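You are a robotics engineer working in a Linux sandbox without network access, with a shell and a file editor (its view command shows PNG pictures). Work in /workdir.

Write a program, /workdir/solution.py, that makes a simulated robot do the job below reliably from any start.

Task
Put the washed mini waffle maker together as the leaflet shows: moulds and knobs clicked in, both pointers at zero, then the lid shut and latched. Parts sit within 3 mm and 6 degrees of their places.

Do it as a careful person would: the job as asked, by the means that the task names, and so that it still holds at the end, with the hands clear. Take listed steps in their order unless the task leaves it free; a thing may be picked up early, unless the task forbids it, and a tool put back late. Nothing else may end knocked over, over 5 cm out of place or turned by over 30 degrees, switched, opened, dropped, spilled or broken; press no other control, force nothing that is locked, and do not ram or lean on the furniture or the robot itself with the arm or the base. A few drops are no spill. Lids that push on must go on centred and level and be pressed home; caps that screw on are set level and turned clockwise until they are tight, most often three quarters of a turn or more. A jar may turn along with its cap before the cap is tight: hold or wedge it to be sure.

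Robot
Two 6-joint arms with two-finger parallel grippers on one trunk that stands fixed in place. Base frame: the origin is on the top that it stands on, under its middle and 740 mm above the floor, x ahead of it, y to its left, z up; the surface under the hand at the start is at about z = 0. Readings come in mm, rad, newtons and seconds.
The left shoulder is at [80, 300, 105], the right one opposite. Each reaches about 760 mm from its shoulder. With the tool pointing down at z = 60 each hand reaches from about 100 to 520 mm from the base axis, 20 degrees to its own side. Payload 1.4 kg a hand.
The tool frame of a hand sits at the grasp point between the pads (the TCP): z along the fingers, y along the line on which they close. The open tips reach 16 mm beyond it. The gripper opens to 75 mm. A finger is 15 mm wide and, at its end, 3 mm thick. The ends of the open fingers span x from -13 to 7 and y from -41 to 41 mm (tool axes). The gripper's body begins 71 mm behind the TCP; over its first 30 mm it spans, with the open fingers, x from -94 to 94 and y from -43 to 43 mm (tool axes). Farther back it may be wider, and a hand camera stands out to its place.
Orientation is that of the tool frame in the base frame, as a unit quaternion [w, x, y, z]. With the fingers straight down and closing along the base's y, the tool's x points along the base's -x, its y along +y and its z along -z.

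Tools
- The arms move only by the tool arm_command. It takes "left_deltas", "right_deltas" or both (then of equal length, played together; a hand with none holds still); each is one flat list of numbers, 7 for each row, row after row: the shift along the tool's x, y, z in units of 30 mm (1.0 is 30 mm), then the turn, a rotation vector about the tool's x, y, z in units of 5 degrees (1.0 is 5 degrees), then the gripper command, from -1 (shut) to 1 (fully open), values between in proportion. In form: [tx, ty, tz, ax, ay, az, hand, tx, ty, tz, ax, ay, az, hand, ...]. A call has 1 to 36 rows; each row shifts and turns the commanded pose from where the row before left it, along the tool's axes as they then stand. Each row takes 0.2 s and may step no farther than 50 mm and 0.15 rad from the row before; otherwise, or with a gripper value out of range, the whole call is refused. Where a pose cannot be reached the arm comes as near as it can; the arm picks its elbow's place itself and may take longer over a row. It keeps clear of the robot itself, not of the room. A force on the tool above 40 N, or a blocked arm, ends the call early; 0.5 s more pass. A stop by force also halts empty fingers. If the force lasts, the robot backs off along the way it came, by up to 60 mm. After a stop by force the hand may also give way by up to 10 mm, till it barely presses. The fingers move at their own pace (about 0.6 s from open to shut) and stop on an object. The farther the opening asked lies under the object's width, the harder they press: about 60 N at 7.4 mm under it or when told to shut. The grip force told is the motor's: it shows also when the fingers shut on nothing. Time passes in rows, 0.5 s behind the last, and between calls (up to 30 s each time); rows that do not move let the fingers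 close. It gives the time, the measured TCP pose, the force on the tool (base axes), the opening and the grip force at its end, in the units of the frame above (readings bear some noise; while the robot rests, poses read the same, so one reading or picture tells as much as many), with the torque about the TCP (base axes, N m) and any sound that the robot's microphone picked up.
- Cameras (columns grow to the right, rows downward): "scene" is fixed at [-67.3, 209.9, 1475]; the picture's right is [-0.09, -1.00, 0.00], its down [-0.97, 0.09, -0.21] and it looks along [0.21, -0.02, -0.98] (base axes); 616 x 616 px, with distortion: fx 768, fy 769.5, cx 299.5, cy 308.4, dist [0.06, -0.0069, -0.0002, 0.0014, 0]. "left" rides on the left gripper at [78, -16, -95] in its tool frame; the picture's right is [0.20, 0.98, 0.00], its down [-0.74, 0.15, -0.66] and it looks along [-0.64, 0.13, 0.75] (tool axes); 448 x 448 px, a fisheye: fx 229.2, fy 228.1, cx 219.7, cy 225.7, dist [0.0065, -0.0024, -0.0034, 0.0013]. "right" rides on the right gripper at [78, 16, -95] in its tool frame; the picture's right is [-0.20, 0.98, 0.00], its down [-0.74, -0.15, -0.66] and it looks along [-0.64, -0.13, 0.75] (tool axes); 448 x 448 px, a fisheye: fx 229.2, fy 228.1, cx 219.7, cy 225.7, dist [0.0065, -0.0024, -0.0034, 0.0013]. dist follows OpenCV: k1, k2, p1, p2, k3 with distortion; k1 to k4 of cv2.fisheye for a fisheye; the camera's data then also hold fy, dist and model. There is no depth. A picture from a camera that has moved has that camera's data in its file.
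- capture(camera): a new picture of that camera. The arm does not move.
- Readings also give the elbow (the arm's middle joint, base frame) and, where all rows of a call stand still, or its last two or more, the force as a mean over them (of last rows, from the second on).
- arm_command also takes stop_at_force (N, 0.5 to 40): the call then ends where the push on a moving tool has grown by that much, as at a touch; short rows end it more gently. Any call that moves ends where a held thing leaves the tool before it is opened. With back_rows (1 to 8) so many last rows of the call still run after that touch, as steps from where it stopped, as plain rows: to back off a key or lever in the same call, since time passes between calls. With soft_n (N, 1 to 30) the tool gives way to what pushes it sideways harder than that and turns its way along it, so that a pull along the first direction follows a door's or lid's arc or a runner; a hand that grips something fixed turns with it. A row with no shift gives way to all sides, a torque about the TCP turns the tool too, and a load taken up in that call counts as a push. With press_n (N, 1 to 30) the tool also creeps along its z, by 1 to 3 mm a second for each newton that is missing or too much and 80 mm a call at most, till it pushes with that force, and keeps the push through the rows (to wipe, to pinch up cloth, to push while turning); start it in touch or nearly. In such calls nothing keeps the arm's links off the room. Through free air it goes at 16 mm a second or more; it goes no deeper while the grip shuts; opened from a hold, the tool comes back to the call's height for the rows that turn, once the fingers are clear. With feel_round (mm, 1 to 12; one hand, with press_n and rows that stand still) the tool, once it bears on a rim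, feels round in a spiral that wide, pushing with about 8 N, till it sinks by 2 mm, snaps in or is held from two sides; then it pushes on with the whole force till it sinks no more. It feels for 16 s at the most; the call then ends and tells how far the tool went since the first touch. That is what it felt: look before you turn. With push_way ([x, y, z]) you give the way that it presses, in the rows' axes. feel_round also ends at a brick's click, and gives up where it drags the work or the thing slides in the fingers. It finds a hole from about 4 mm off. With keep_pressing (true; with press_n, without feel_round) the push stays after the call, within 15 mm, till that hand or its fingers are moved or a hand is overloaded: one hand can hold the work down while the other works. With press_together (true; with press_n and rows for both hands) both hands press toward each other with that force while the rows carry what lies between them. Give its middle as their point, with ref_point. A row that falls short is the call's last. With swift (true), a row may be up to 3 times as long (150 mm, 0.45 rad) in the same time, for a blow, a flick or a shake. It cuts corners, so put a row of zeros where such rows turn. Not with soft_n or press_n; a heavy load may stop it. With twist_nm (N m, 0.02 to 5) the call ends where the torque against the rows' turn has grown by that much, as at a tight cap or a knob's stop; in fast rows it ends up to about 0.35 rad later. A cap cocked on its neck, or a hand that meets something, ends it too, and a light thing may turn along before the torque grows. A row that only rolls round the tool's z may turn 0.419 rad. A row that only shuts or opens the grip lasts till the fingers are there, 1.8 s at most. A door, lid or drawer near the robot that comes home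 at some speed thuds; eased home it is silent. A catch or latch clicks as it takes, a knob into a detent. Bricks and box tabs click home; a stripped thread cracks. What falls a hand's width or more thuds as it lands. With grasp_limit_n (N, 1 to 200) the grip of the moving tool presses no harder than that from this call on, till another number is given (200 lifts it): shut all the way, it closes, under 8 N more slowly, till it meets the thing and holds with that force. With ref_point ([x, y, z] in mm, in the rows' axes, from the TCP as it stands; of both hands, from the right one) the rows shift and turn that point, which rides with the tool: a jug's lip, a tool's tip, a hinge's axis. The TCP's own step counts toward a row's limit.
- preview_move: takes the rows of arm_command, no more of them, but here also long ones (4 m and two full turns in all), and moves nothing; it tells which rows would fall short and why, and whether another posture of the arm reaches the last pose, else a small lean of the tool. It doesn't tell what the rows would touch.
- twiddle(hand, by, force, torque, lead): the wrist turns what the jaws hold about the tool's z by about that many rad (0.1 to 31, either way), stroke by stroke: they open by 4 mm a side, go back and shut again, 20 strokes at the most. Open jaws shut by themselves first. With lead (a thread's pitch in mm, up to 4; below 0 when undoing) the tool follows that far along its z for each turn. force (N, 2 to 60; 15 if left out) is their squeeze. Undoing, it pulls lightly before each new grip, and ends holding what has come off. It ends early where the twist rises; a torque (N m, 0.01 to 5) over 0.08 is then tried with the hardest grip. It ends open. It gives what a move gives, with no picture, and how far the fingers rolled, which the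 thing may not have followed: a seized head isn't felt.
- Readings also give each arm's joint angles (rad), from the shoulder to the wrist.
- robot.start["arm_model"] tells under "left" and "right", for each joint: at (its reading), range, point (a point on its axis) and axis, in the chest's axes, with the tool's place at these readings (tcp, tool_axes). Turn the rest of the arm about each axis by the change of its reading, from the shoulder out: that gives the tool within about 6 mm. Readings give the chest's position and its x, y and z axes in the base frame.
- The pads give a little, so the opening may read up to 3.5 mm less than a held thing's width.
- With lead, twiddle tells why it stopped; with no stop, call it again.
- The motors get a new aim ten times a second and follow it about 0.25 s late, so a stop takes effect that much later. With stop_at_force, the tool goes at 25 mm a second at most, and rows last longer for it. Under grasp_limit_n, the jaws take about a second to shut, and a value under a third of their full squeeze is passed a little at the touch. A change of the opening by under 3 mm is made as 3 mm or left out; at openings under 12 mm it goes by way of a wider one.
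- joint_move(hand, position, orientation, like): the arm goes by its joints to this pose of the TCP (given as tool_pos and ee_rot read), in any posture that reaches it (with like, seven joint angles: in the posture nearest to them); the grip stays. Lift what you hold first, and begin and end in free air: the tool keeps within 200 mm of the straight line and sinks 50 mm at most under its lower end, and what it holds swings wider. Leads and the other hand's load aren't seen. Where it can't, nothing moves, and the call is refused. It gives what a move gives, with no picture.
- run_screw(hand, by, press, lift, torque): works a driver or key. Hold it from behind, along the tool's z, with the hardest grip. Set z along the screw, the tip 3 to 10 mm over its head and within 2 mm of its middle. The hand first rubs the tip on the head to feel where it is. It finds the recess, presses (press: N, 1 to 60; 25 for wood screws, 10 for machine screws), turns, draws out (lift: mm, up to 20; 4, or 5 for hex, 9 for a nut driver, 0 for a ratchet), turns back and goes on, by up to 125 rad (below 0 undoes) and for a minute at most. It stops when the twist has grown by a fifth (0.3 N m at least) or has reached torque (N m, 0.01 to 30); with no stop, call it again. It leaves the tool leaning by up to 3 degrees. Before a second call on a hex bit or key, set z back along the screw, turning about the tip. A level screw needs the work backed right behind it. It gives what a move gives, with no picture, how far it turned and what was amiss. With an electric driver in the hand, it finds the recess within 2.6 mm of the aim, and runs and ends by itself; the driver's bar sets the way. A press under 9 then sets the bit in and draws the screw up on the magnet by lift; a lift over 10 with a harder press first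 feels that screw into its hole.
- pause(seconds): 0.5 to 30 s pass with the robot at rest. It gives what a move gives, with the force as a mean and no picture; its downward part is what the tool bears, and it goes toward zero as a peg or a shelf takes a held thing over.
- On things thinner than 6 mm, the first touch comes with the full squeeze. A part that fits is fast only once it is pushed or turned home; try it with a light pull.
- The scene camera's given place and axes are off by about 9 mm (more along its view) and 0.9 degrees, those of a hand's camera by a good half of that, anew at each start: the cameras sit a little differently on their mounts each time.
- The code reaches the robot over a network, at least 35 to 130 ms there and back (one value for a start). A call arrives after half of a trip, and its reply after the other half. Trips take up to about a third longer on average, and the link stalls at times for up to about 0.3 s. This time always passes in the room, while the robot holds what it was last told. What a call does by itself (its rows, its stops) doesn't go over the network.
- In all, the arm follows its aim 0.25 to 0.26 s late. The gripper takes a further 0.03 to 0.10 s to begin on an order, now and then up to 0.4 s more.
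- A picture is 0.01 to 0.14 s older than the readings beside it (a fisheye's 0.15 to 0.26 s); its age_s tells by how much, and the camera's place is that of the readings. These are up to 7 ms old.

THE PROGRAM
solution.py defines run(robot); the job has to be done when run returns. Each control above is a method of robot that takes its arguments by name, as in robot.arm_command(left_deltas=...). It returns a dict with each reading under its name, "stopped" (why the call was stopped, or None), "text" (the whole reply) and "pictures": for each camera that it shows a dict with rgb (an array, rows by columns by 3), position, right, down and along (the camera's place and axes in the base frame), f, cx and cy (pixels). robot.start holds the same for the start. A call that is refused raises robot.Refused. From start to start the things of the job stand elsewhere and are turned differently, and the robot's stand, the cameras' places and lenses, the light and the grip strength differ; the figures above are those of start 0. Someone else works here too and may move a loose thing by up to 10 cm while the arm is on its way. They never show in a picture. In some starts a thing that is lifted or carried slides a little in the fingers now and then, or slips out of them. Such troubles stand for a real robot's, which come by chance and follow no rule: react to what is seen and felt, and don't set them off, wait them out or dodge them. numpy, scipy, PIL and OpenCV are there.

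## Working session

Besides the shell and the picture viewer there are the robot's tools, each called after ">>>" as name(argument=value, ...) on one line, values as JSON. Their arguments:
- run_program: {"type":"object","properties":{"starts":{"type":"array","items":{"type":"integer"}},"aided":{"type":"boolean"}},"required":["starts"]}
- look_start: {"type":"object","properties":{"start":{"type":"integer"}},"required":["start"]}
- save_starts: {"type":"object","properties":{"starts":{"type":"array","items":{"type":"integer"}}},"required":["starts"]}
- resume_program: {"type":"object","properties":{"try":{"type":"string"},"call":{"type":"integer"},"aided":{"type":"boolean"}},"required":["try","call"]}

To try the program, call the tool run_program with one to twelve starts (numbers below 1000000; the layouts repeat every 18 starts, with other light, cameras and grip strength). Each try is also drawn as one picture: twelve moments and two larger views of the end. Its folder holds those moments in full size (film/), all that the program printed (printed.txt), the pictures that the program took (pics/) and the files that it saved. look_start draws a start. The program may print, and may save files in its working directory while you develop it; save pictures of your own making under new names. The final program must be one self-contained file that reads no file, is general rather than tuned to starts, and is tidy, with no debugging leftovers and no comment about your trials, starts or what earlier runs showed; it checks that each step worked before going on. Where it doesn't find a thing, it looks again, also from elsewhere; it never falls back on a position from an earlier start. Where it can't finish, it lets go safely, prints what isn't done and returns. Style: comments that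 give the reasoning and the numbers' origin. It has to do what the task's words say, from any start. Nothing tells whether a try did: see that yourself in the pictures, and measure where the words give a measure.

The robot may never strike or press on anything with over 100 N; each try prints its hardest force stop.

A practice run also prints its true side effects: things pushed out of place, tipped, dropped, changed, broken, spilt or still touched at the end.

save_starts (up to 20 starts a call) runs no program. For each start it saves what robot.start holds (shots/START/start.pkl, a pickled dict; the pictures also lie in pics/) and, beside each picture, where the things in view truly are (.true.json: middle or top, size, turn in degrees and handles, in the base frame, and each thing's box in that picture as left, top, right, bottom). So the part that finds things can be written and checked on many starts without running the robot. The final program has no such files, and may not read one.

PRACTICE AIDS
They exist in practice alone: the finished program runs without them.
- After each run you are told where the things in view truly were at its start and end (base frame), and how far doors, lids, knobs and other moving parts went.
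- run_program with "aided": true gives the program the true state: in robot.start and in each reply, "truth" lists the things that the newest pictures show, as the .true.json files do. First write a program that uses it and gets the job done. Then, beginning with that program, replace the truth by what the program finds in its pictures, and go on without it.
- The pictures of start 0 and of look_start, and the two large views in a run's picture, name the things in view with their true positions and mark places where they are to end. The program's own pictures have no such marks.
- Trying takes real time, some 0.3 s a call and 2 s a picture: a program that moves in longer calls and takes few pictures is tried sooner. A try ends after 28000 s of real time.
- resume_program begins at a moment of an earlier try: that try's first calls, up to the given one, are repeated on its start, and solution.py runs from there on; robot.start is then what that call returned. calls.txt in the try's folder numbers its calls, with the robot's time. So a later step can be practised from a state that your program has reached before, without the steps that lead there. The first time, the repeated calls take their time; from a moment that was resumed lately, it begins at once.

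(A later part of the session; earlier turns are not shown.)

View /workdir/v/a.png

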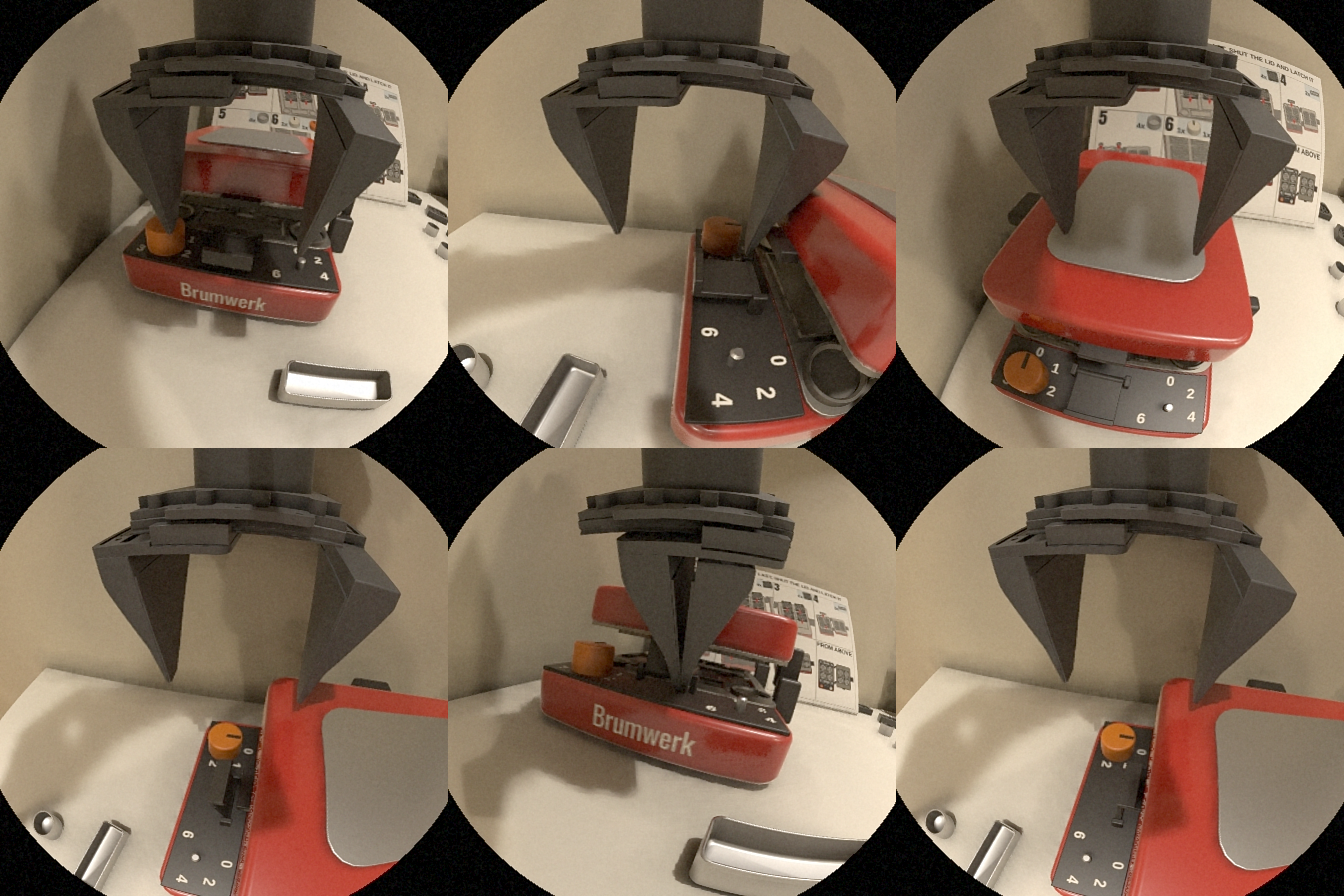

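```bash
cd /workdir && ls && wc -l src/*.py && cat src/10_geometry.py src/20_arm.py
```

```text
__pycache__
core.py
dev
pics
runs
shots
solution.py
src
start0
v
  108 src/10_geometry.py
  248 src/20_arm.py
  188 src/30_vision.py
  158 src/40_maker.py
  179 src/50_parts.py
   80 src/60_room.py
  118 src/70_plan.py
  341 src/80_job.py
 1420 total
import itertools

import cv2
import numpy as np
from scipy.ndimage import gaussian_filter1d
from scipy.optimize import least_squares
from scipy.spatial.transform import Rotation


class Trouble(Exception):
    """A step did not work; the text says what was seen or felt."""


# --------------------------------------------------------------------------- geometry
# Poses are 4x4 matrices. Lengths are in mm; angles are in degrees unless marked as rad.

def rot(vector):
    """Rotation matrix of a rotation vector (rad)."""
    return cv2.Rodrigues(np.asarray(vector, float).reshape(3, 1))[0]


def frame(turn=np.eye(3), place=(0, 0, 0)):
    pose = np.eye(4)
    pose[:3, :3], pose[:3, 3] = turn, place
    return pose


def shift(x=0.0, y=0.0, z=0.0):
    return frame(place=(x, y, z))


def spin(x=0.0, y=0.0, z=0.0):
    return frame(rot(np.radians([x, y, z])))


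def inv(pose):
    return frame(pose[:3, :3].T, -pose[:3, :3].T @ pose[:3, 3])


def carry(pose, points):
    return np.asarray(points, float) @ pose[:3, :3].T + pose[:3, 3]


def from_six(six):
    """Pose from a shift and a rotation vector (rad)."""
    return frame(rot(six[3:]), six[:3])


def to_six(pose):
    return np.r_[pose[:3, 3], Rotation.from_matrix(pose[:3, :3]).as_rotvec()]


def yaw_of(pose):
    return np.degrees(np.arctan2(pose[1, 0], pose[0, 0]))


def wrap(angle, period=360.0):
    return (angle + period / 2) % period - period / 2


def flat(x, y, yaw=0.0, z=0.0):
    """Pose of a thing that stands level."""
    return shift(x, y, z) @ spin(z=yaw)


def gap(a, b):
    """Level distance between two poses."""
    return float(np.hypot(*(a[:2, 3] - b[:2, 3])))


def tool_down(place, yaw=0.0, pitch=0.0):
    """Tool pose with the fingers down, swung forward by pitch toward the heading yaw.
    The hand's camera then sits behind the fingers and looks along the heading."""
    return flat(place[0], place[1], yaw, place[2]) @ spin(y=180 - pitch)

# A solid is a box with rounded upright edges, as a row: the inverse of its middle's pose (12),
# its half sizes (3) and the radius of the rounding.

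def solid(pose, xs, ys, zs, radius=0.0):
    low, high = np.array([xs, ys, zs], float).T
    return np.r_[inv(pose @ shift(*(low + high) / 2))[:3].ravel(), (high - low) / 2, radius]


def within(solids, points):
    """The points in the axes of each solid."""
    rows = solids[:, :12].reshape(-1, 3, 4)
    return points @ rows[:, :, :3].transpose(0, 2, 1) + rows[:, None, :, 3]


def distances(solids, points):
    """Distance of each point from the nearest solid; negative inside one."""
    def corner(a, b):
        return np.hypot(np.maximum(a, 0), np.maximum(b, 0)) + np.minimum(np.maximum(a, b), 0)
    beyond, radius = np.abs(within(solids, points)) - solids[:, None, 12:15], solids[:, 15, None]
    return corner(corner(beyond[..., 0] + radius, beyond[..., 1] + radius) - radius, beyond[..., 2]).min(0)


def hidden(solids, eye, points):
    """Which points lie behind a solid as seen from the eye."""
    if not len(solids):
        return np.zeros(len(points), bool)
    start, half = within(solids, points), solids[:, None, 12:15]
    way = within(solids, eye[None]) - start + 1e-9
    a, b = (-half - start) / way, (half - start) / way
    enter, leave = np.minimum(a, b).max(2), np.maximum(a, b).min(2)
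    return ((enter < leave) & (leave > 0) & (enter < 1)).any(0)



# --------------------------------------------------------------------------- the arms

JOINTS = [0, 1, 3, 4, 5, 6]     # the readings list seven angles; the third is not a joint
# Friction lets each joint rest up to this far behind its command (rad). A joint that is always
# eased in from the same side lags by the same amount, so the tool repeats to about 0.5 mm.
# The elbow comes from the other side than the shoulder: their lags then cancel at the tool.
APPROACH = np.array([1, 1, -1, 1, 1, 1])
DEAD_BAND = np.array([0.006, 0.024, 0.013, 0.019, 0.016, 0.016])
BACK_OFF = -APPROACH * np.array([0.020, 0.060, 0.045, 0.050, 0.045, 0.045])
EASE = (0.6, 0.3, 0.13, 0.05, 0.015, 0.0)
STRAIGHT_ELBOW = 0.42           # rad; the arm is stretched out at 0.24
MIRROR = np.diag([1.0, -1.0, 1.0, 1.0])
LEFT_MOUNT = frame(rot(np.radians([-34.4, -28.0, 74.8])), (78, -16, -95.5))
MOUNT = {"left": LEFT_MOUNT, "right": MIRROR @ LEFT_MOUNT @ np.diag([-1.0, 1.0, 1.0, 1.0])}


class Kinematics:
    """The arm as its motors see it, from robot.start["arm_model"]."""

    def __init__(self, model, chest):
        self.rest = np.array(model["at"])[JOINTS]
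        self.limits = np.array(model["range"])[JOINTS]
        self.limits[2, 0] = STRAIGHT_ELBOW
        self.points = np.array(model["point"])[JOINTS] + chest
        axes = np.array(model["axis"])[JOINTS]
        self.axes = axes / np.linalg.norm(axes, axis=1, keepdims=True)
        u, _, vt = np.linalg.svd(np.array(model["tool_axes"]).T)
        self.tool = frame(u @ vt, np.array(model["tcp"]) + chest)

    def chain(self, q):
        """The tool's pose, and each joint's axis with a point on it."""
        turn, place = np.eye(3), np.zeros(3)
        axes, points = np.zeros((6, 3)), np.zeros((6, 3))
        for i in range(6):
            axes[i], points[i] = turn @ self.axes[i], turn @ self.points[i] + place
            turn = turn @ rot(self.axes[i] * (q[i] - self.rest[i]))
            place = points[i] - turn @ self.points[i]
        return frame(turn, place) @ self.tool, axes, points

    def forward(self, q, jacobian=False):
        pose, axes, points = self.chain(q)
        if jacobian:
            return pose, np.vstack([np.cross(axes, pose[:3, 3] - points).T, axes.T])
        return pose

    def inverse(self, pose, q):
        """Joint angles near q that give the pose, or None."""
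        weight = np.array([1, 1, 1, 200, 200, 200.0])       # 200 mm: the wrist's length
        for _ in range(25):
            now, jacobian = self.forward(q, True)
            turn = Rotation.from_matrix(pose[:3, :3] @ now[:3, :3].T).as_rotvec()
            error = np.r_[pose[:3, 3] - now[:3, 3], turn] * weight
            if np.abs(error).max() < 0.01:
                return q
            jacobian *= weight[:, None]
            step = np.linalg.solve(jacobian.T @ jacobian + 4 * np.eye(6), jacobian.T @ error)
            q = q + step * min(1.0, 0.4 / np.abs(step).max())
            q[2] = max(q[2], 0.27)                          # keep the elbow up
        return None

    def room(self, q):
        """Least distance of a joint from its limit (rad)."""
        return min((q - self.limits[:, 0]).min(), (self.limits[:, 1] - q).min())


class Arm:
    """One arm with its gripper and camera.

    The motors' readings are off by a constant for each joint and a small lean of the base, and
    the camera is off on its mount. These are measured from pictures; every pose that goes in or
    out of this class is a true one.
    """

    def __init__(self, robot, hand):
        self.robot, self.hand = robot, hand
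        self.kin = Kinematics(robot.start["arm_model"][hand], np.array(robot.start["chest position"]))
        self.foot = self.kin.points[0, :2]
        self.offsets, self.base, self.mount = np.zeros(6), np.eye(4), MOUNT[hand]
        self.lag = APPROACH * DEAD_BAND
        self.opening, self.snaps = 75.0, 0
        self.q = self.kin.rest
        self.aim = self.q_aim = None        # the command, which rows are relative to
        self.read(robot.start)

    # ---- model

    def model(self, q):
        return self.base @ self.kin.forward(q + self.offsets)

    @property
    def pose(self):
        return self.model(self.q)

    def joints(self, pose, margin=0.07):
        """Joint angles for a true pose, or None. The margin leaves room for BACK_OFF."""
        guess = self.kin.rest.copy()
        way = pose[:2, 3] - self.foot
        guess[0] = -np.arctan2(way[1], way[0])
        guess[5] = np.radians(wrap(np.degrees(guess[0] + np.arctan2(-pose[0, 1], pose[1, 1]))))
        q = self.kin.inverse(inv(self.base) @ pose, guess)
        if q is None or self.kin.room(q - self.offsets) < margin:
            return None
        return q - self.offsets

    def above(self, q, height):
        """Joint angles that lie this high over q and from which shoulder and elbow alone, each
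        going its APPROACH way, bring the tool straight down to q."""
        for _ in range(4):
            pose, jacobian = self.kin.forward(q + self.offsets, True)
            way = pose[:2, 3] - self.foot
            out = way @ jacobian[:2, 1:3] / np.linalg.norm(way)
            step = np.array([0, -1, np.clip(out[0] / out[1], 0, 0.6), 0, 0, 0])
            q = q + step * height / 4 / (jacobian[2] @ step)
        return q

    # ---- calls to the robot

    def read(self, reply):
        self.reply = reply
        w, x, y, z = reply[self.hand + "_ee_rot"]
        self.reading = frame(Rotation.from_quat([x, y, z, w]).as_matrix(), reply[self.hand + "_tool_pos"])
        angles = np.array(reply[self.hand + "_joint angles"])[JOINTS]
        q = self.kin.inverse(self.reading, angles)      # the tool's place is the steadier reading
        self.q = angles if q is None else q
        self.width = reply[self.hand + "_gripper_width"]
        self.force = np.array(reply[self.hand + "_wrist_force"])
        self.snaps += "snap" in reply.get("text", "")
        return reply

    def sync(self):
        """Make the command known again: stops and presses move it. Needs free air."""
        q = np.clip(self.q, self.kin.limits[:, 0] + 0.01, self.kin.limits[:, 1] - 0.01)
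        self.aim, self.q_aim = self.kin.forward(q), q
        x, y, z, w = Rotation.from_matrix(self.aim[:3, :3]).as_quat()
        self.read(self.robot.joint_move(hand=self.hand, position=self.aim[:3, 3].tolist(),
                                        orientation=[float(w), float(x), float(y), float(z)]))

    def send(self, steps, **options):
        """Play steps (shift and rotation vector in the tool's axes) with the present opening."""
        grip = float(np.clip(self.opening / 37.5 - 1, -1, 1))
        rows = [[*(step[:3] / 30).tolist(), *(np.degrees(step[3:]) / 5).tolist(), grip] for step in steps]
        for i in range(0, len(rows), 36):
            reply = self.robot.arm_command(**{self.hand + "_deltas": sum(rows[i:i + 36], [])}, **options)
            self.read(reply)
            if reply["stopped"]:
                self.aim, self.q_aim = self.reading, self.q
                break
        return reply

    def play(self, path, **options):
        """Command a list of joint angles, a row for each, or more where the step is long."""
        steps = []
        for q in path:
            q = np.clip(q, self.kin.limits[:, 0] + 0.005, self.kin.limits[:, 1] - 0.005)
            six = to_six(inv(self.aim) @ self.kin.forward(q))
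            count = int(max(np.linalg.norm(six[:3]) / 42, np.linalg.norm(six[3:]) / 0.13)) + 1
            for between in np.linspace(self.q_aim, q, count + 1)[1:]:
                pose = self.kin.forward(between)
                steps.append(to_six(inv(self.aim) @ pose))
                self.aim = pose
            self.q_aim = q
        return self.send(steps, **options)

    def move(self, path, **options):
        """Play a path through free air."""
        reply = self.play(path, **options)
        if reply["stopped"]:
            raise Trouble("the %s arm was stopped: %s" % (self.hand, reply["stopped"]))
        return reply

    def grip(self, opening, rows=3, **options):
        self.opening = opening
        return self.send(np.zeros((rows, 6)), **options)

    # ---- moves

    def line(self, start, goal, step=12.0):
        """Joint path along a straight line between two true poses."""
        six = to_six(inv(start) @ goal)
        count = int(max(np.linalg.norm(six[:3]) / step, np.linalg.norm(six[3:]) / 0.1)) + 1
        path = [self.joints(start @ from_six(six * (i + 1) / count), 0.0) for i in range(count)]
        return [q for q in path if q is not None]

    def raised(self, q, height):
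        """q lifted to at least this height; where the wrist is at its limit the tool tips up."""
        pose = self.model(q)
        if pose[2, 3] >= height:
            return q
        lifted = shift(z=height - pose[2, 3]) @ pose
        high = self.kin.inverse(inv(self.base) @ lifted, q + self.offsets)
        if high is not None and self.kin.room(high - self.offsets) > 0.01:
            return high - self.offsets
        return self.above(q, height - pose[2, 3])

    def column(self, q, height):
        """Path from q straight up to the height."""
        return [q] + [self.raised(q, level) for level in np.arange(height, self.model(q)[2, 3], -20.0)[::-1]]

    def across(self, stations, height):
        """Path through these joint angles that nowhere sinks under the height."""
        return [self.raised(q, height) for a, b in zip(stations, stations[1:])
                for q in np.linspace(a, b, int(np.abs(b - a).max() / 0.09) + 2)[1:]]

    def settle(self, q, tolerance=np.inf, path=None):
        """Come to rest at q from the APPROACH side, learning the lag until the tool is within
        tolerance. The path, if any, leads to where the approach begins."""
        for attempt in range(5):
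            back = q + BACK_OFF
            if attempt or path is None:
                path = [(self.q_aim + back) / 2]
            self.move(path + [back, back] + [q + self.lag + (BACK_OFF - self.lag) * e for e in EASE])
            miss = np.linalg.norm(self.pose[:3, 3] - self.model(q)[:3, 3])
            if miss > 25:
                raise Trouble("the %s hand stays %.0f mm from its aim" % (self.hand, miss))
            usual = APPROACH * DEAD_BAND
            self.lag = np.clip(self.lag + 0.7 * (q - self.q), usual - 0.02, usual + 0.02)
            if miss < tolerance * (1 + attempt / 4):
                return

    def descend(self, q, **options):
        """From a settled pose given by above(), go down to q: the other joints stay stuck."""
        start, goal = self.q_aim.copy(), self.q_aim.copy()
        goal[1:3] = (q + self.lag)[1:3]
        return self.play([goal + (start - goal) * e for e in (0.85, 0.65, 0.45) + EASE[1:]], **options)

    def slide(self, way, rows=1, **options):
        """Shift the command by way (base axes), in so many rows."""
        return self.send([np.r_[self.pose[:3, :3].T @ way / rows, 0, 0, 0]] * rows, **options)

    def press(self, force, way=(0, 0, 0), rows=5, **options):
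        """Bear straight down with the force, while the command shifts by way."""
        down = self.pose[:3, :3].T @ [0, 0, -1]
        return self.slide(np.array(way, float), rows, press_n=force, push_way=down.tolist(), **options)

    def rise(self, height):
        """Lift by this much. After a press the command lies deep below the tool, so it is raised
        in steps until the readings follow."""
        goal = self.pose[2, 3] + height
        for _ in range(14):
            if self.pose[2, 3] > goal:
                break
            self.slide(np.array([0, 0, 16.0]), 2)
        self.sync()

    def look(self):
        return View(self, self.robot.capture(camera=self.hand)["pictures"][self.hand])
```

```bash
cd /workdir && cat src/30_vision.py src/40_maker.py
```

```text
# --------------------------------------------------------------------------- pictures and edges
# There is no depth, but every thing's shape is known. A thing is found by laying short pieces of
# its edges ("marks") over a picture and moving them until they lie on the picture's edges.
# A mark is a row: point (3), direction along the edge (3), direction across it (3), kind, half length.

LINE, BRIGHTER, DARKER, EITHER = 0, 1, -1, 2    # a dark line, or a step toward the "across" side


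def edge(start, end, across, kind, spacing=9.0):
    start, end = np.array(start, float), np.array(end, float)
    length = np.linalg.norm(end - start)
    count = max(1, round(length / spacing))
    return np.array([np.r_[start + (end - start) * (i + 0.5) / count, (end - start) / length, across,
                           kind, length / count / 2] for i in range(count)])


def rectangle(half_x, half_y, z, side, kind, corner=2.0, spacing=9.0):
    """The four straight sides; "across" points outward (side 1) or inward (side -1)."""
    x, y = half_x - corner, half_y - corner
    return np.vstack([edge((s * half_x, -y, z), (s * half_x, y, z), (s * side, 0, 0), kind, spacing)
                      for s in (1, -1)] +
                     [edge((-x, s * half_y, z), (x, s * half_y, z), (0, s * side, 0), kind, spacing)
                      for s in (1, -1)])


def circle(radius, z, side, kind, count=16):
    angles = (np.arange(count) + 0.5) * 2 * np.pi / count
    return np.array([[radius * c, radius * s, z, -s, c, 0, side * c, side * s, 0, kind, 1.5]
                     for c, s in zip(np.cos(angles), np.sin(angles))])


def moved(pose, marks):
    turn = pose[:3, :3].T
    return np.hstack([carry(pose, marks[:, :3]), marks[:, 3:6] @ turn, marks[:, 6:9] @ turn, marks[:, 9:]])


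def facing(marks, eye):
    """Sine of the angle under which the eye sees the wall that each mark's "across" stands on."""
    sight = eye - marks[:, :3]
    return (sight * marks[:, 6:9]).sum(1) / np.linalg.norm(sight, axis=1)


# Outline of the left hand's fingers as its camera sees it, in the tool's axes with the fingers
# shut: side, ends of the edge, outward direction, least opening at which it shows.
FINGER_EDGES = [
    (1, (6.2, 22.56, -65.8), (6.09, 22.67, -52.96), (0, 1, 0), 0),
    (1, (6.37, 21.28, -48.15), (6.97, 5.02, -10.86), (0, 1, 0), 0),
    (1, (7.24, 4.42, -4.47), (7.22, 1.43, 12.13), (0, 1, 0), 0),
    (1, (-50.11, 2.84, -34.51), (-7.18, -0.33, 10.75), (0, -1, 0), 8),
    (1, (6.98, -23.46, -65.38), (6.59, -33.85, -65.48), (0, 0, 1), 55),
    (-1, (4.7, -26.02, -57.76), (4.93, -8.0, -15.08), (0, -1, 0), 0),
    (-1, (4.68, -6.44, -8.86), (4.5, -3.12, 10.0), (0, -1, 0), 0),
    (-1, (-51.64, -1.65, -36.15), (-9.7, 0.91, 10.59), (0, 1, 0), 44),
    (-1, (1.12, -24.05, -63.19), (-25.18, -23.73, -63.36), (0, -1, -0.3), 44)]
FINGER_HULL = np.array([[7, 0, 16], [7, 3, 16], [-3, 0, 16], [-3, 3, 16], [7, 27, -60], [-55, 27, -60],
                        [-55, 0, -40], [7, 0, -70], [7, 27, -72]], float)


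class View:
    """A picture of a hand's fisheye camera, with the readings that belong to it."""

    def __init__(self, arm, picture):
        self.arm, self.q, self.width = arm, arm.q.copy(), arm.width
        self.rgb = np.ascontiguousarray(picture["rgb"])
        self.gray = self.rgb.astype(np.float32).mean(2)
        self.focal = np.array([picture["f"], picture["fy"]])
        self.centre = np.array([picture["cx"], picture["cy"]])
        self.dist = picture["dist"]
        self._free = None

    @property
    def camera(self):
        return self.arm.model(self.q) @ self.arm.mount

    def project(self, camera, points):
        local = (np.asarray(points, float) - camera[:3, 3]) @ camera[:3, :3]
        radius = np.hypot(local[..., 0], local[..., 1]) + 1e-9
        angle = np.arctan2(radius, local[..., 2])
        square, k = np.minimum(angle, 1.4) ** 2, self.dist
        bent = angle * (1 + square * (k[0] + square * (k[1] + square * (k[2] + square * k[3]))))
        return local[..., :2] * (bent / radius)[..., None] * self.focal + self.centre

    @property
    def free(self):
        """Pixels inside the lens's circle that show neither the fingers nor the gripper's body."""
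        if self._free is None:
            mask = np.ones(self.gray.shape, np.uint8)
            cv2.circle(mask, tuple(np.round(self.centre).astype(int).tolist()), 252, 0, -1)
            body = [[x, y, z] for x in (-94, 8) for y in (-43, 0, 43) for z in (-68, -150)]
            fingers = [(FINGER_HULL + [0, self.width / 2, 0]) * [1, side, 1] for side in (1, -1)]
            for solid in fingers + [body]:
                outline = cv2.convexHull(self.project(self.arm.mount, solid).astype(np.int32))
                cv2.fillConvexPoly(mask, outline, 1)
            mask[[0, -1]] = mask[:, [0, -1]] = 1
            self._free = cv2.dilate(mask, np.ones((7, 7), np.uint8)) == 0
        return self._free

    def shows(self, camera, points):
        pixel = np.round(self.project(camera, points)).astype(int).clip(0, len(self.gray) - 1)
        return self.free[pixel[..., 1], pixel[..., 0]]

    def sample(self, image, pixels, how=cv2.INTER_CUBIC):
        grid = pixels.reshape(len(pixels), -1, 2).astype(np.float32)
        values = cv2.remap(image, grid, None, how, borderMode=cv2.BORDER_REPLICATE)
        return values.reshape(pixels.shape[:-1] + image.shape[2:])

    def find_edges(self, camera, marks, reach):
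        """For each mark, the best edge of its kind within reach (pixels) across it: its place,
        the direction across in the picture, and its contrast relative to the brightness there."""
        blur, fine = max(0.8, reach / 5), 0.5
        along = marks[:, None, 3:6] * marks[:, 10, None, None] * np.linspace(-0.8, 0.8, 5)[:, None]
        pixels = self.project(camera, marks[:, None, :3] + along)
        across = (pixels[:, 4] - pixels[:, 0])[:, ::-1] * [-1, 1]
        across /= np.linalg.norm(across, axis=1, keepdims=True) + 1e-9
        side = self.project(camera, marks[:, :3] + marks[:, 6:9] / 2) - pixels[:, 2]
        across *= np.where((side * across).sum(1, keepdims=True) < 0, -1, 1)
        steps = np.arange(-reach - 3, reach + 3.01, fine)
        profile = self.sample(self.gray, pixels[:, :, None] + across[:, None, None] * steps[:, None]).mean(1)
        slope = gaussian_filter1d(profile, blur / fine, order=1) * blur / fine
        bend = gaussian_filter1d(profile, blur / fine, order=2) * (blur / fine) ** 2
        kind = marks[:, 9:10]
        signal = np.where(kind == LINE, bend, np.where(kind == EITHER, np.abs(slope), slope * kind))
        contrast = (signal - (kind == LINE) * np.abs(slope) / 2) / (gaussian_filter1d(profile, 6) + 10)
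        peak = (signal >= np.roll(signal, 1, 1)) & (signal > np.roll(signal, -1, 1)) & (np.abs(steps) <= reach)
        merit = np.where(peak, contrast * np.exp(-0.5 * (steps / reach) ** 2), 0)
        row, best = np.arange(len(marks)), merit.argmax(1).clip(1, len(steps) - 2)
        before, top, after = (signal[row, best + i] for i in (-1, 0, 1))
        offset = steps[best] + fine * np.clip((before - after) / np.minimum(2 * (before + after) - 4 * top, -1e-9), -1, 1)
        return pixels[:, 2] + across * offset[:, None], across, np.where(merit[row, best] > 0, contrast[row, best], 0)


class Fit:
    """A thing's pose after fitting its marks to one or more views.

    sights(pose) lists (view, camera, marks in the thing's own frame). The pose may leave the prior
    by about spread (mm and degrees, in the thing's axes). The search narrows by reaches.
    """

    def __init__(self, sights, prior, spread, reaches, start=None, faint=0.04):
        stiffness = 1 / np.r_[spread[:3], np.radians(spread[3:])] ** 2
        nudges = [from_six(six) for six in np.diag([0.1, 0.1, 0.1, 0.001, 0.001, 0.001])]
        self.pose = prior if start is None else start
        self.share, self.count, self.error = 0.0, 0, np.full(6, np.inf)
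        for reach in reaches:
            rows, used = [], sights(self.pose)
            for view, camera, marks in used:
                if len(marks):
                    local = inv(self.pose) @ camera
                    found, across, contrast = view.find_edges(local, marks, reach)
                    misses = [((view.project(inv(nudge) @ local, marks[:, :3]) - found) * across).sum(1)
                              for nudge in [np.eye(4)] + nudges]
                    rows.append(np.column_stack([contrast] + misses))
            if not rows:
                return
            rows = np.vstack(rows)
            trust, miss = np.minimum(rows[:, 0] / faint, 1), rows[:, 1]
            slopes = (rows[:, 2:] - miss[:, None]) / [0.1, 0.1, 0.1, 0.001, 0.001, 0.001]
            off, step = to_six(inv(prior) @ self.pose), np.zeros(6)
            for scale in reach * np.array([0.6, 0.4, 0.3, 0.2, 0.2, 0.2]):
                # Cauchy weights: marks that found the wrong edge soon count for nothing.
                weight = trust ** 2 / (1 + ((miss + slopes @ step) / scale) ** 2) / (2 * scale) ** 2
                normal = slopes.T @ (slopes * weight[:, None]) + np.diag(stiffness)
                step = -np.linalg.solve(normal, slopes.T @ (weight * miss) + stiffness * off)
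            self.pose = self.pose @ from_six(step)
        self.marks = np.vstack([marks for _, _, marks in used])
        self.hits = (np.abs(miss + slopes @ step) < 0.7) & (trust > 0.5)
        self.share, self.count = self.hits.mean(), int(self.hits.sum())
        self.covariance = np.linalg.inv(normal)
        self.error = np.sqrt(np.diag(self.covariance))


def calibrate_mount(arm, views):
    """Where the camera sits on the hand, from the outline of the dark fingers at several openings."""
    mirror = np.eye(4) if arm.hand == "left" else MIRROR
    nominal = MOUNT[arm.hand]
    # The fitted thing is the hand, in a frame at the nominal camera, where the mount's errors arise.
    sights = [(view, np.eye(4), moved(inv(nominal) @ mirror, np.vstack(
        [moved(shift(y=side * view.width / 2), edge(a, b, out, BRIGHTER, 6.0))
         for side, a, b, out, least in FINGER_EDGES if view.width >= least]))) for view in views]
    fit = Fit(lambda pose: sights, np.eye(4), (6, 6, 6, 0.5, 0.5, 0.5), (25, 15, 8, 4, 3, 2), faint=0.15)
    if fit.share < 0.5:
        raise Trouble("the %s camera does not make out its fingers" % arm.hand)
    arm.mount = nominal @ inv(fit.pose)
    for view in views:
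        view._free = None
    return fit


# --------------------------------------------------------------------------- the maker
# Its frame: origin on the table under the middle of the base's four mould seats, x away from the
# panel, y away from the lid. The sizes were measured from pictures of it.

FLOOR = 37.0                # height of the plates, on which the parts sit
RIM = 3.0                   # height of the rims round the seats
LID_SEATS = shift(0.5, -183.3, -0.8)
HINGE = shift(0, -91.7, 50)
HINGE_BLOCKS = solid(np.eye(4), (-90, 98), (-105, -78), (20, 56))
LEAN = 28.0                 # the leaflets' lean from upright
CORNERS = [(1, 1), (1, -1), (-1, 1), (-1, -1)]


def seat_marks():
    """The walls of the seats' rims, which show as dark lines."""
    z = FLOOR + RIM / 2
    mould = np.vstack([rectangle(27.35, 27.35, z, -1, LINE), rectangle(30.05, 30.05, z, 1, LINE)])
    cup = np.vstack([circle(13.4, z, -1, LINE, 14), circle(15.9, z, 1, LINE, 14)])
    trough = np.vstack([rectangle(11.35, 34.45, z, -1, LINE), rectangle(14.0, 37.05, z, 1, LINE)])
    return np.vstack([moved(shift(35 * x, 35 * y), mould) for x, y in CORNERS] +
                     [moved(LID_SEATS @ shift(35 * x, 35 * y), mould) for x, y in CORNERS] +
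                     [moved(shift(84 * x, 57.8 * y), cup) for x, y in CORNERS] +
                     [moved(shift(84 * x), trough) for x in (1, -1)])


SEAT_MARKS = seat_marks()


def maker_sight(view, pose, seated=(), held=None):
    """The marks of the maker that a view should show: the rims, and the tops of the seated parts."""
    local = inv(pose) @ view.camera
    eye = local[:3, 3]
    solids = [HINGE_BLOCKS] + ([held.solid(inv(pose) @ view.arm.model(view.q), 2)] if held else [])
    parts = [part.solid(grow=1) for part in seated]
    # A wall shows as a line only if it is about half a pixel wide or more.
    wide = facing(SEAT_MARKS, eye) * RIM * view.focal[0] / np.linalg.norm(SEAT_MARKS[:, :3] - eye, axis=1)
    groups = [(SEAT_MARKS[wide > 0.55], parts)]
    for i, part in enumerate(seated):
        marks = part.kind.marks(carry(inv(part.pose), eye))
        groups.append((moved(part.pose, marks[marks[:, 2] > 5]), parts[:i] + parts[i + 1:]))
    marks = np.vstack([marks[~hidden(np.array(solids + others), eye, marks[:, :3])] for marks, others in groups])
    return view, view.camera, marks[view.shows(local, marks[:, :3])]


def plan_view(view, camera, centre, half, z, step):
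    """Pixels of the points of a level square grid; rows run along x, columns along y."""
    offsets = np.arange(-half, half + step / 2, step)
    x, y = np.meshgrid(centre[0] + offsets, centre[1] + offsets, indexing="ij")
    points = np.stack([x, y, np.full_like(x, z)], -1)
    return points, view.project(camera, points)


def search_maker(view, seated=(), held=None):
    """Find the maker anywhere in a view: match the pattern of its rims, seen from above, then fit."""
    step, half = 2.0, 380
    points, pixels = plan_view(view, view.camera, view.arm.model(view.q)[:2, 3], half, FLOOR, step)
    log = np.log(view.gray + 10)
    lines = np.clip(cv2.morphologyEx(cv2.GaussianBlur(log, (0, 0), 0.7), cv2.MORPH_BLACKHAT, np.ones((5, 5))), 0, 0.25)
    seen = view.shows(view.camera, points)
    plan = view.sample(cv2.GaussianBlur(lines, (0, 0), 0.7), pixels, cv2.INTER_LINEAR) * seen
    weight = cv2.GaussianBlur(seen.astype(np.float32), (0, 0), 6) + 1e-3
    plan = cv2.GaussianBlur((plan - cv2.GaussianBlur(plan, (0, 0), 6) / weight) * seen, (0, 0), 1.5)
    middle, size, guesses = shift(y=-88), 100, []
    for yaw in range(-30, 31, 3):
        for scale in (0.93, 1.0, 1.07):     # the camera's height is not yet known well
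            cells = np.round(carry(spin(z=yaw) @ inv(middle), SEAT_MARKS[:, :3]) * scale / step).astype(int) + size
            pattern = np.zeros((2 * size + 1,) * 2, np.float32)
            np.add.at(pattern, (cells[:, 0], cells[:, 1]), 1)
            score = cv2.matchTemplate(plan, pattern, cv2.TM_CCORR)
            i, j = np.unravel_index(score.argmax(), score.shape)
            eye = view.camera[:3, 3]
            x, y, z = eye + (points[i + size, j + size] - eye) / scale
            guesses.append((score[i, j], flat(x, y, yaw, z - FLOOR) @ inv(middle)))
    guesses.sort(key=lambda guess: -guess[0])
    fits = [Fit(lambda pose: [maker_sight(view, pose, seated, held)], guess, (20, 20, 20, 5, 5, 5),
                (10, 6, 4, 3, 2, 2))
            for _, guess in guesses[:12]]
    return max(fits, key=lambda fit: fit.count)


def calibrate_arm(arm, sightings):
    """Joint offsets, lean of the base and the maker's place from (joint angles, camera pose in the
    maker's frame) pairs. The maker stands level on the table, which fixes heights and tilts."""
    foot = shift(*arm.foot)
    # Spread of the unknowns: six joints and two leans (rad), the base's height (mm).
    spread = np.array([0.01, 0.03, 0.03, 0.03, 0.03, 0.08, 0.015, 0.015, 3.0])

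    def misses(values):
        arm.offsets = values[:6]
        arm.base = foot @ from_six(np.r_[0, 0, values[8], values[6:8], 0]) @ inv(foot)
        maker = flat(*values[9:])
        errors = [to_six(inv(maker @ camera @ inv(arm.mount)) @ arm.model(q)) for q, camera in sightings]
        return np.r_[(np.array(errors) / [0.7, 0.7, 0.7, 0.004, 0.004, 0.004]).ravel(), values[:9] / spread]

    q, camera = sightings[0]
    first = arm.model(q) @ arm.mount @ inv(camera)
    best = least_squares(misses, np.r_[np.zeros(9), first[:2, 3], yaw_of(first)], loss="soft_l1",
                         x_scale=np.r_[spread, 5, 5, 1])
    return flat(*best.x[9:]), np.sqrt(np.mean(misses(best.x) ** 2))


def find_wall(views, maker):
    """The side wall's foot as a line y = y0 + slope * x: a step from the bright table to the duller
    wall that lies in the same place in all views, unlike the arm's shadows."""
    nearest = carry(maker, [[104, 77, 0], [-151, 77, 0]])[:, 1].max()
    xs, ys = np.arange(40.0, 500.0, 6.0), np.arange(nearest - 40, nearest + 200, 2.0)
    best = (0.0, nearest + 15, 0.0)
    for slope in np.arange(-0.08, 0.081, 0.01):
        x, y = np.meshgrid(xs, ys, indexing="ij")
        points = np.stack([x, y + slope * (x - maker[0, 3]), np.zeros_like(x)], -1)
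        total, count = np.zeros(len(ys)), np.full(len(ys), 25.0)
        for view in views:
            eye = view.camera[:3, 3]
            over = carry(inv(maker), points + (eye - points) * (FLOOR + 8) / eye[2])
            seen = view.shows(view.camera, points) & (np.linalg.norm(points - eye, axis=2) < 2 * eye[2])
            seen &= (over[..., 1] > 82) | (over[..., 0] < -156)
            light = view.sample(np.log(view.gray + 10), view.project(view.camera, points), cv2.INTER_LINEAR)
            step = -gaussian_filter1d(light, 1.0, order=1)
            total += (np.clip(step, -0.04, 0.04) * seen).sum(0)
            count += seen.sum(0)
        score = total / count * (ys > nearest)
        best = max(best, (score.max(), ys[score.argmax()], slope))
    return best


def find_leaflets(views, maker, wall):
    """The leaflets behind the work: x of their foot, and y of both sides of the gap between them.
    Their plane is the one on which the views' prints agree; the gap is the dull stretch in it."""
    views = [view for view in views if view.camera[0, 2] > 0.2]
    lights = [np.log(view.gray + 10) for view in views]
    inks = [np.clip(cv2.GaussianBlur(light, (0, 0), 1.5) - cv2.GaussianBlur(light, (0, 0), 6), -0.2, 0.2)
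            for light in lights]

    def stack(images, x, ys, ups):
        y, up = np.meshgrid(ys, ups)
        points = carry(shift(x) @ spin(y=LEAN), np.stack([0 * y, y, up], -1))
        seen = np.array([view.shows(view.camera, points) & (np.linalg.norm(points - view.camera[:3, 3], axis=2) < 420)
                         for view in views])
        return seen * np.array([view.sample(image, view.project(view.camera, points), cv2.INTER_LINEAR)
                                for view, image in zip(views, images)]), seen.sum(0)

    def agreement(x):
        ink, count = stack(inks, x, np.arange(wall - 500, wall, 3.0), np.arange(0, 300, 3.0))
        own = (ink ** 2).sum(0)
        return ((ink.sum(0) ** 2 - own) / np.maximum(count - 1, 1)).sum() / ((own * (count > 1)).sum() + 10)

    rough = max(maker[0, 3] + np.arange(100, 290, 8.0), key=agreement)
    x = max(rough + np.arange(-6, 7, 3.0), key=agreement)
    ys = np.arange(wall - 300, wall - 850, -3.0)
    light, count = stack(lights, x, ys, np.arange(90, 260, 3.0))
    light, seen = light.sum(0) / np.maximum(count, 1), (count > 0).sum(0) > 5
    paper = np.array([np.percentile(column[rows > 0], 80) for column, rows in zip(light.T[seen], count.T[seen])])
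    dull = np.r_[0, np.cumsum(np.mean(np.percentile(paper, (20, 80))) - paper)]
    first, last = np.unravel_index(np.triu(dull - dull[:, None]).argmax(), (len(dull),) * 2)
    return x, ys[seen][first], ys[seen][last - 1]
```

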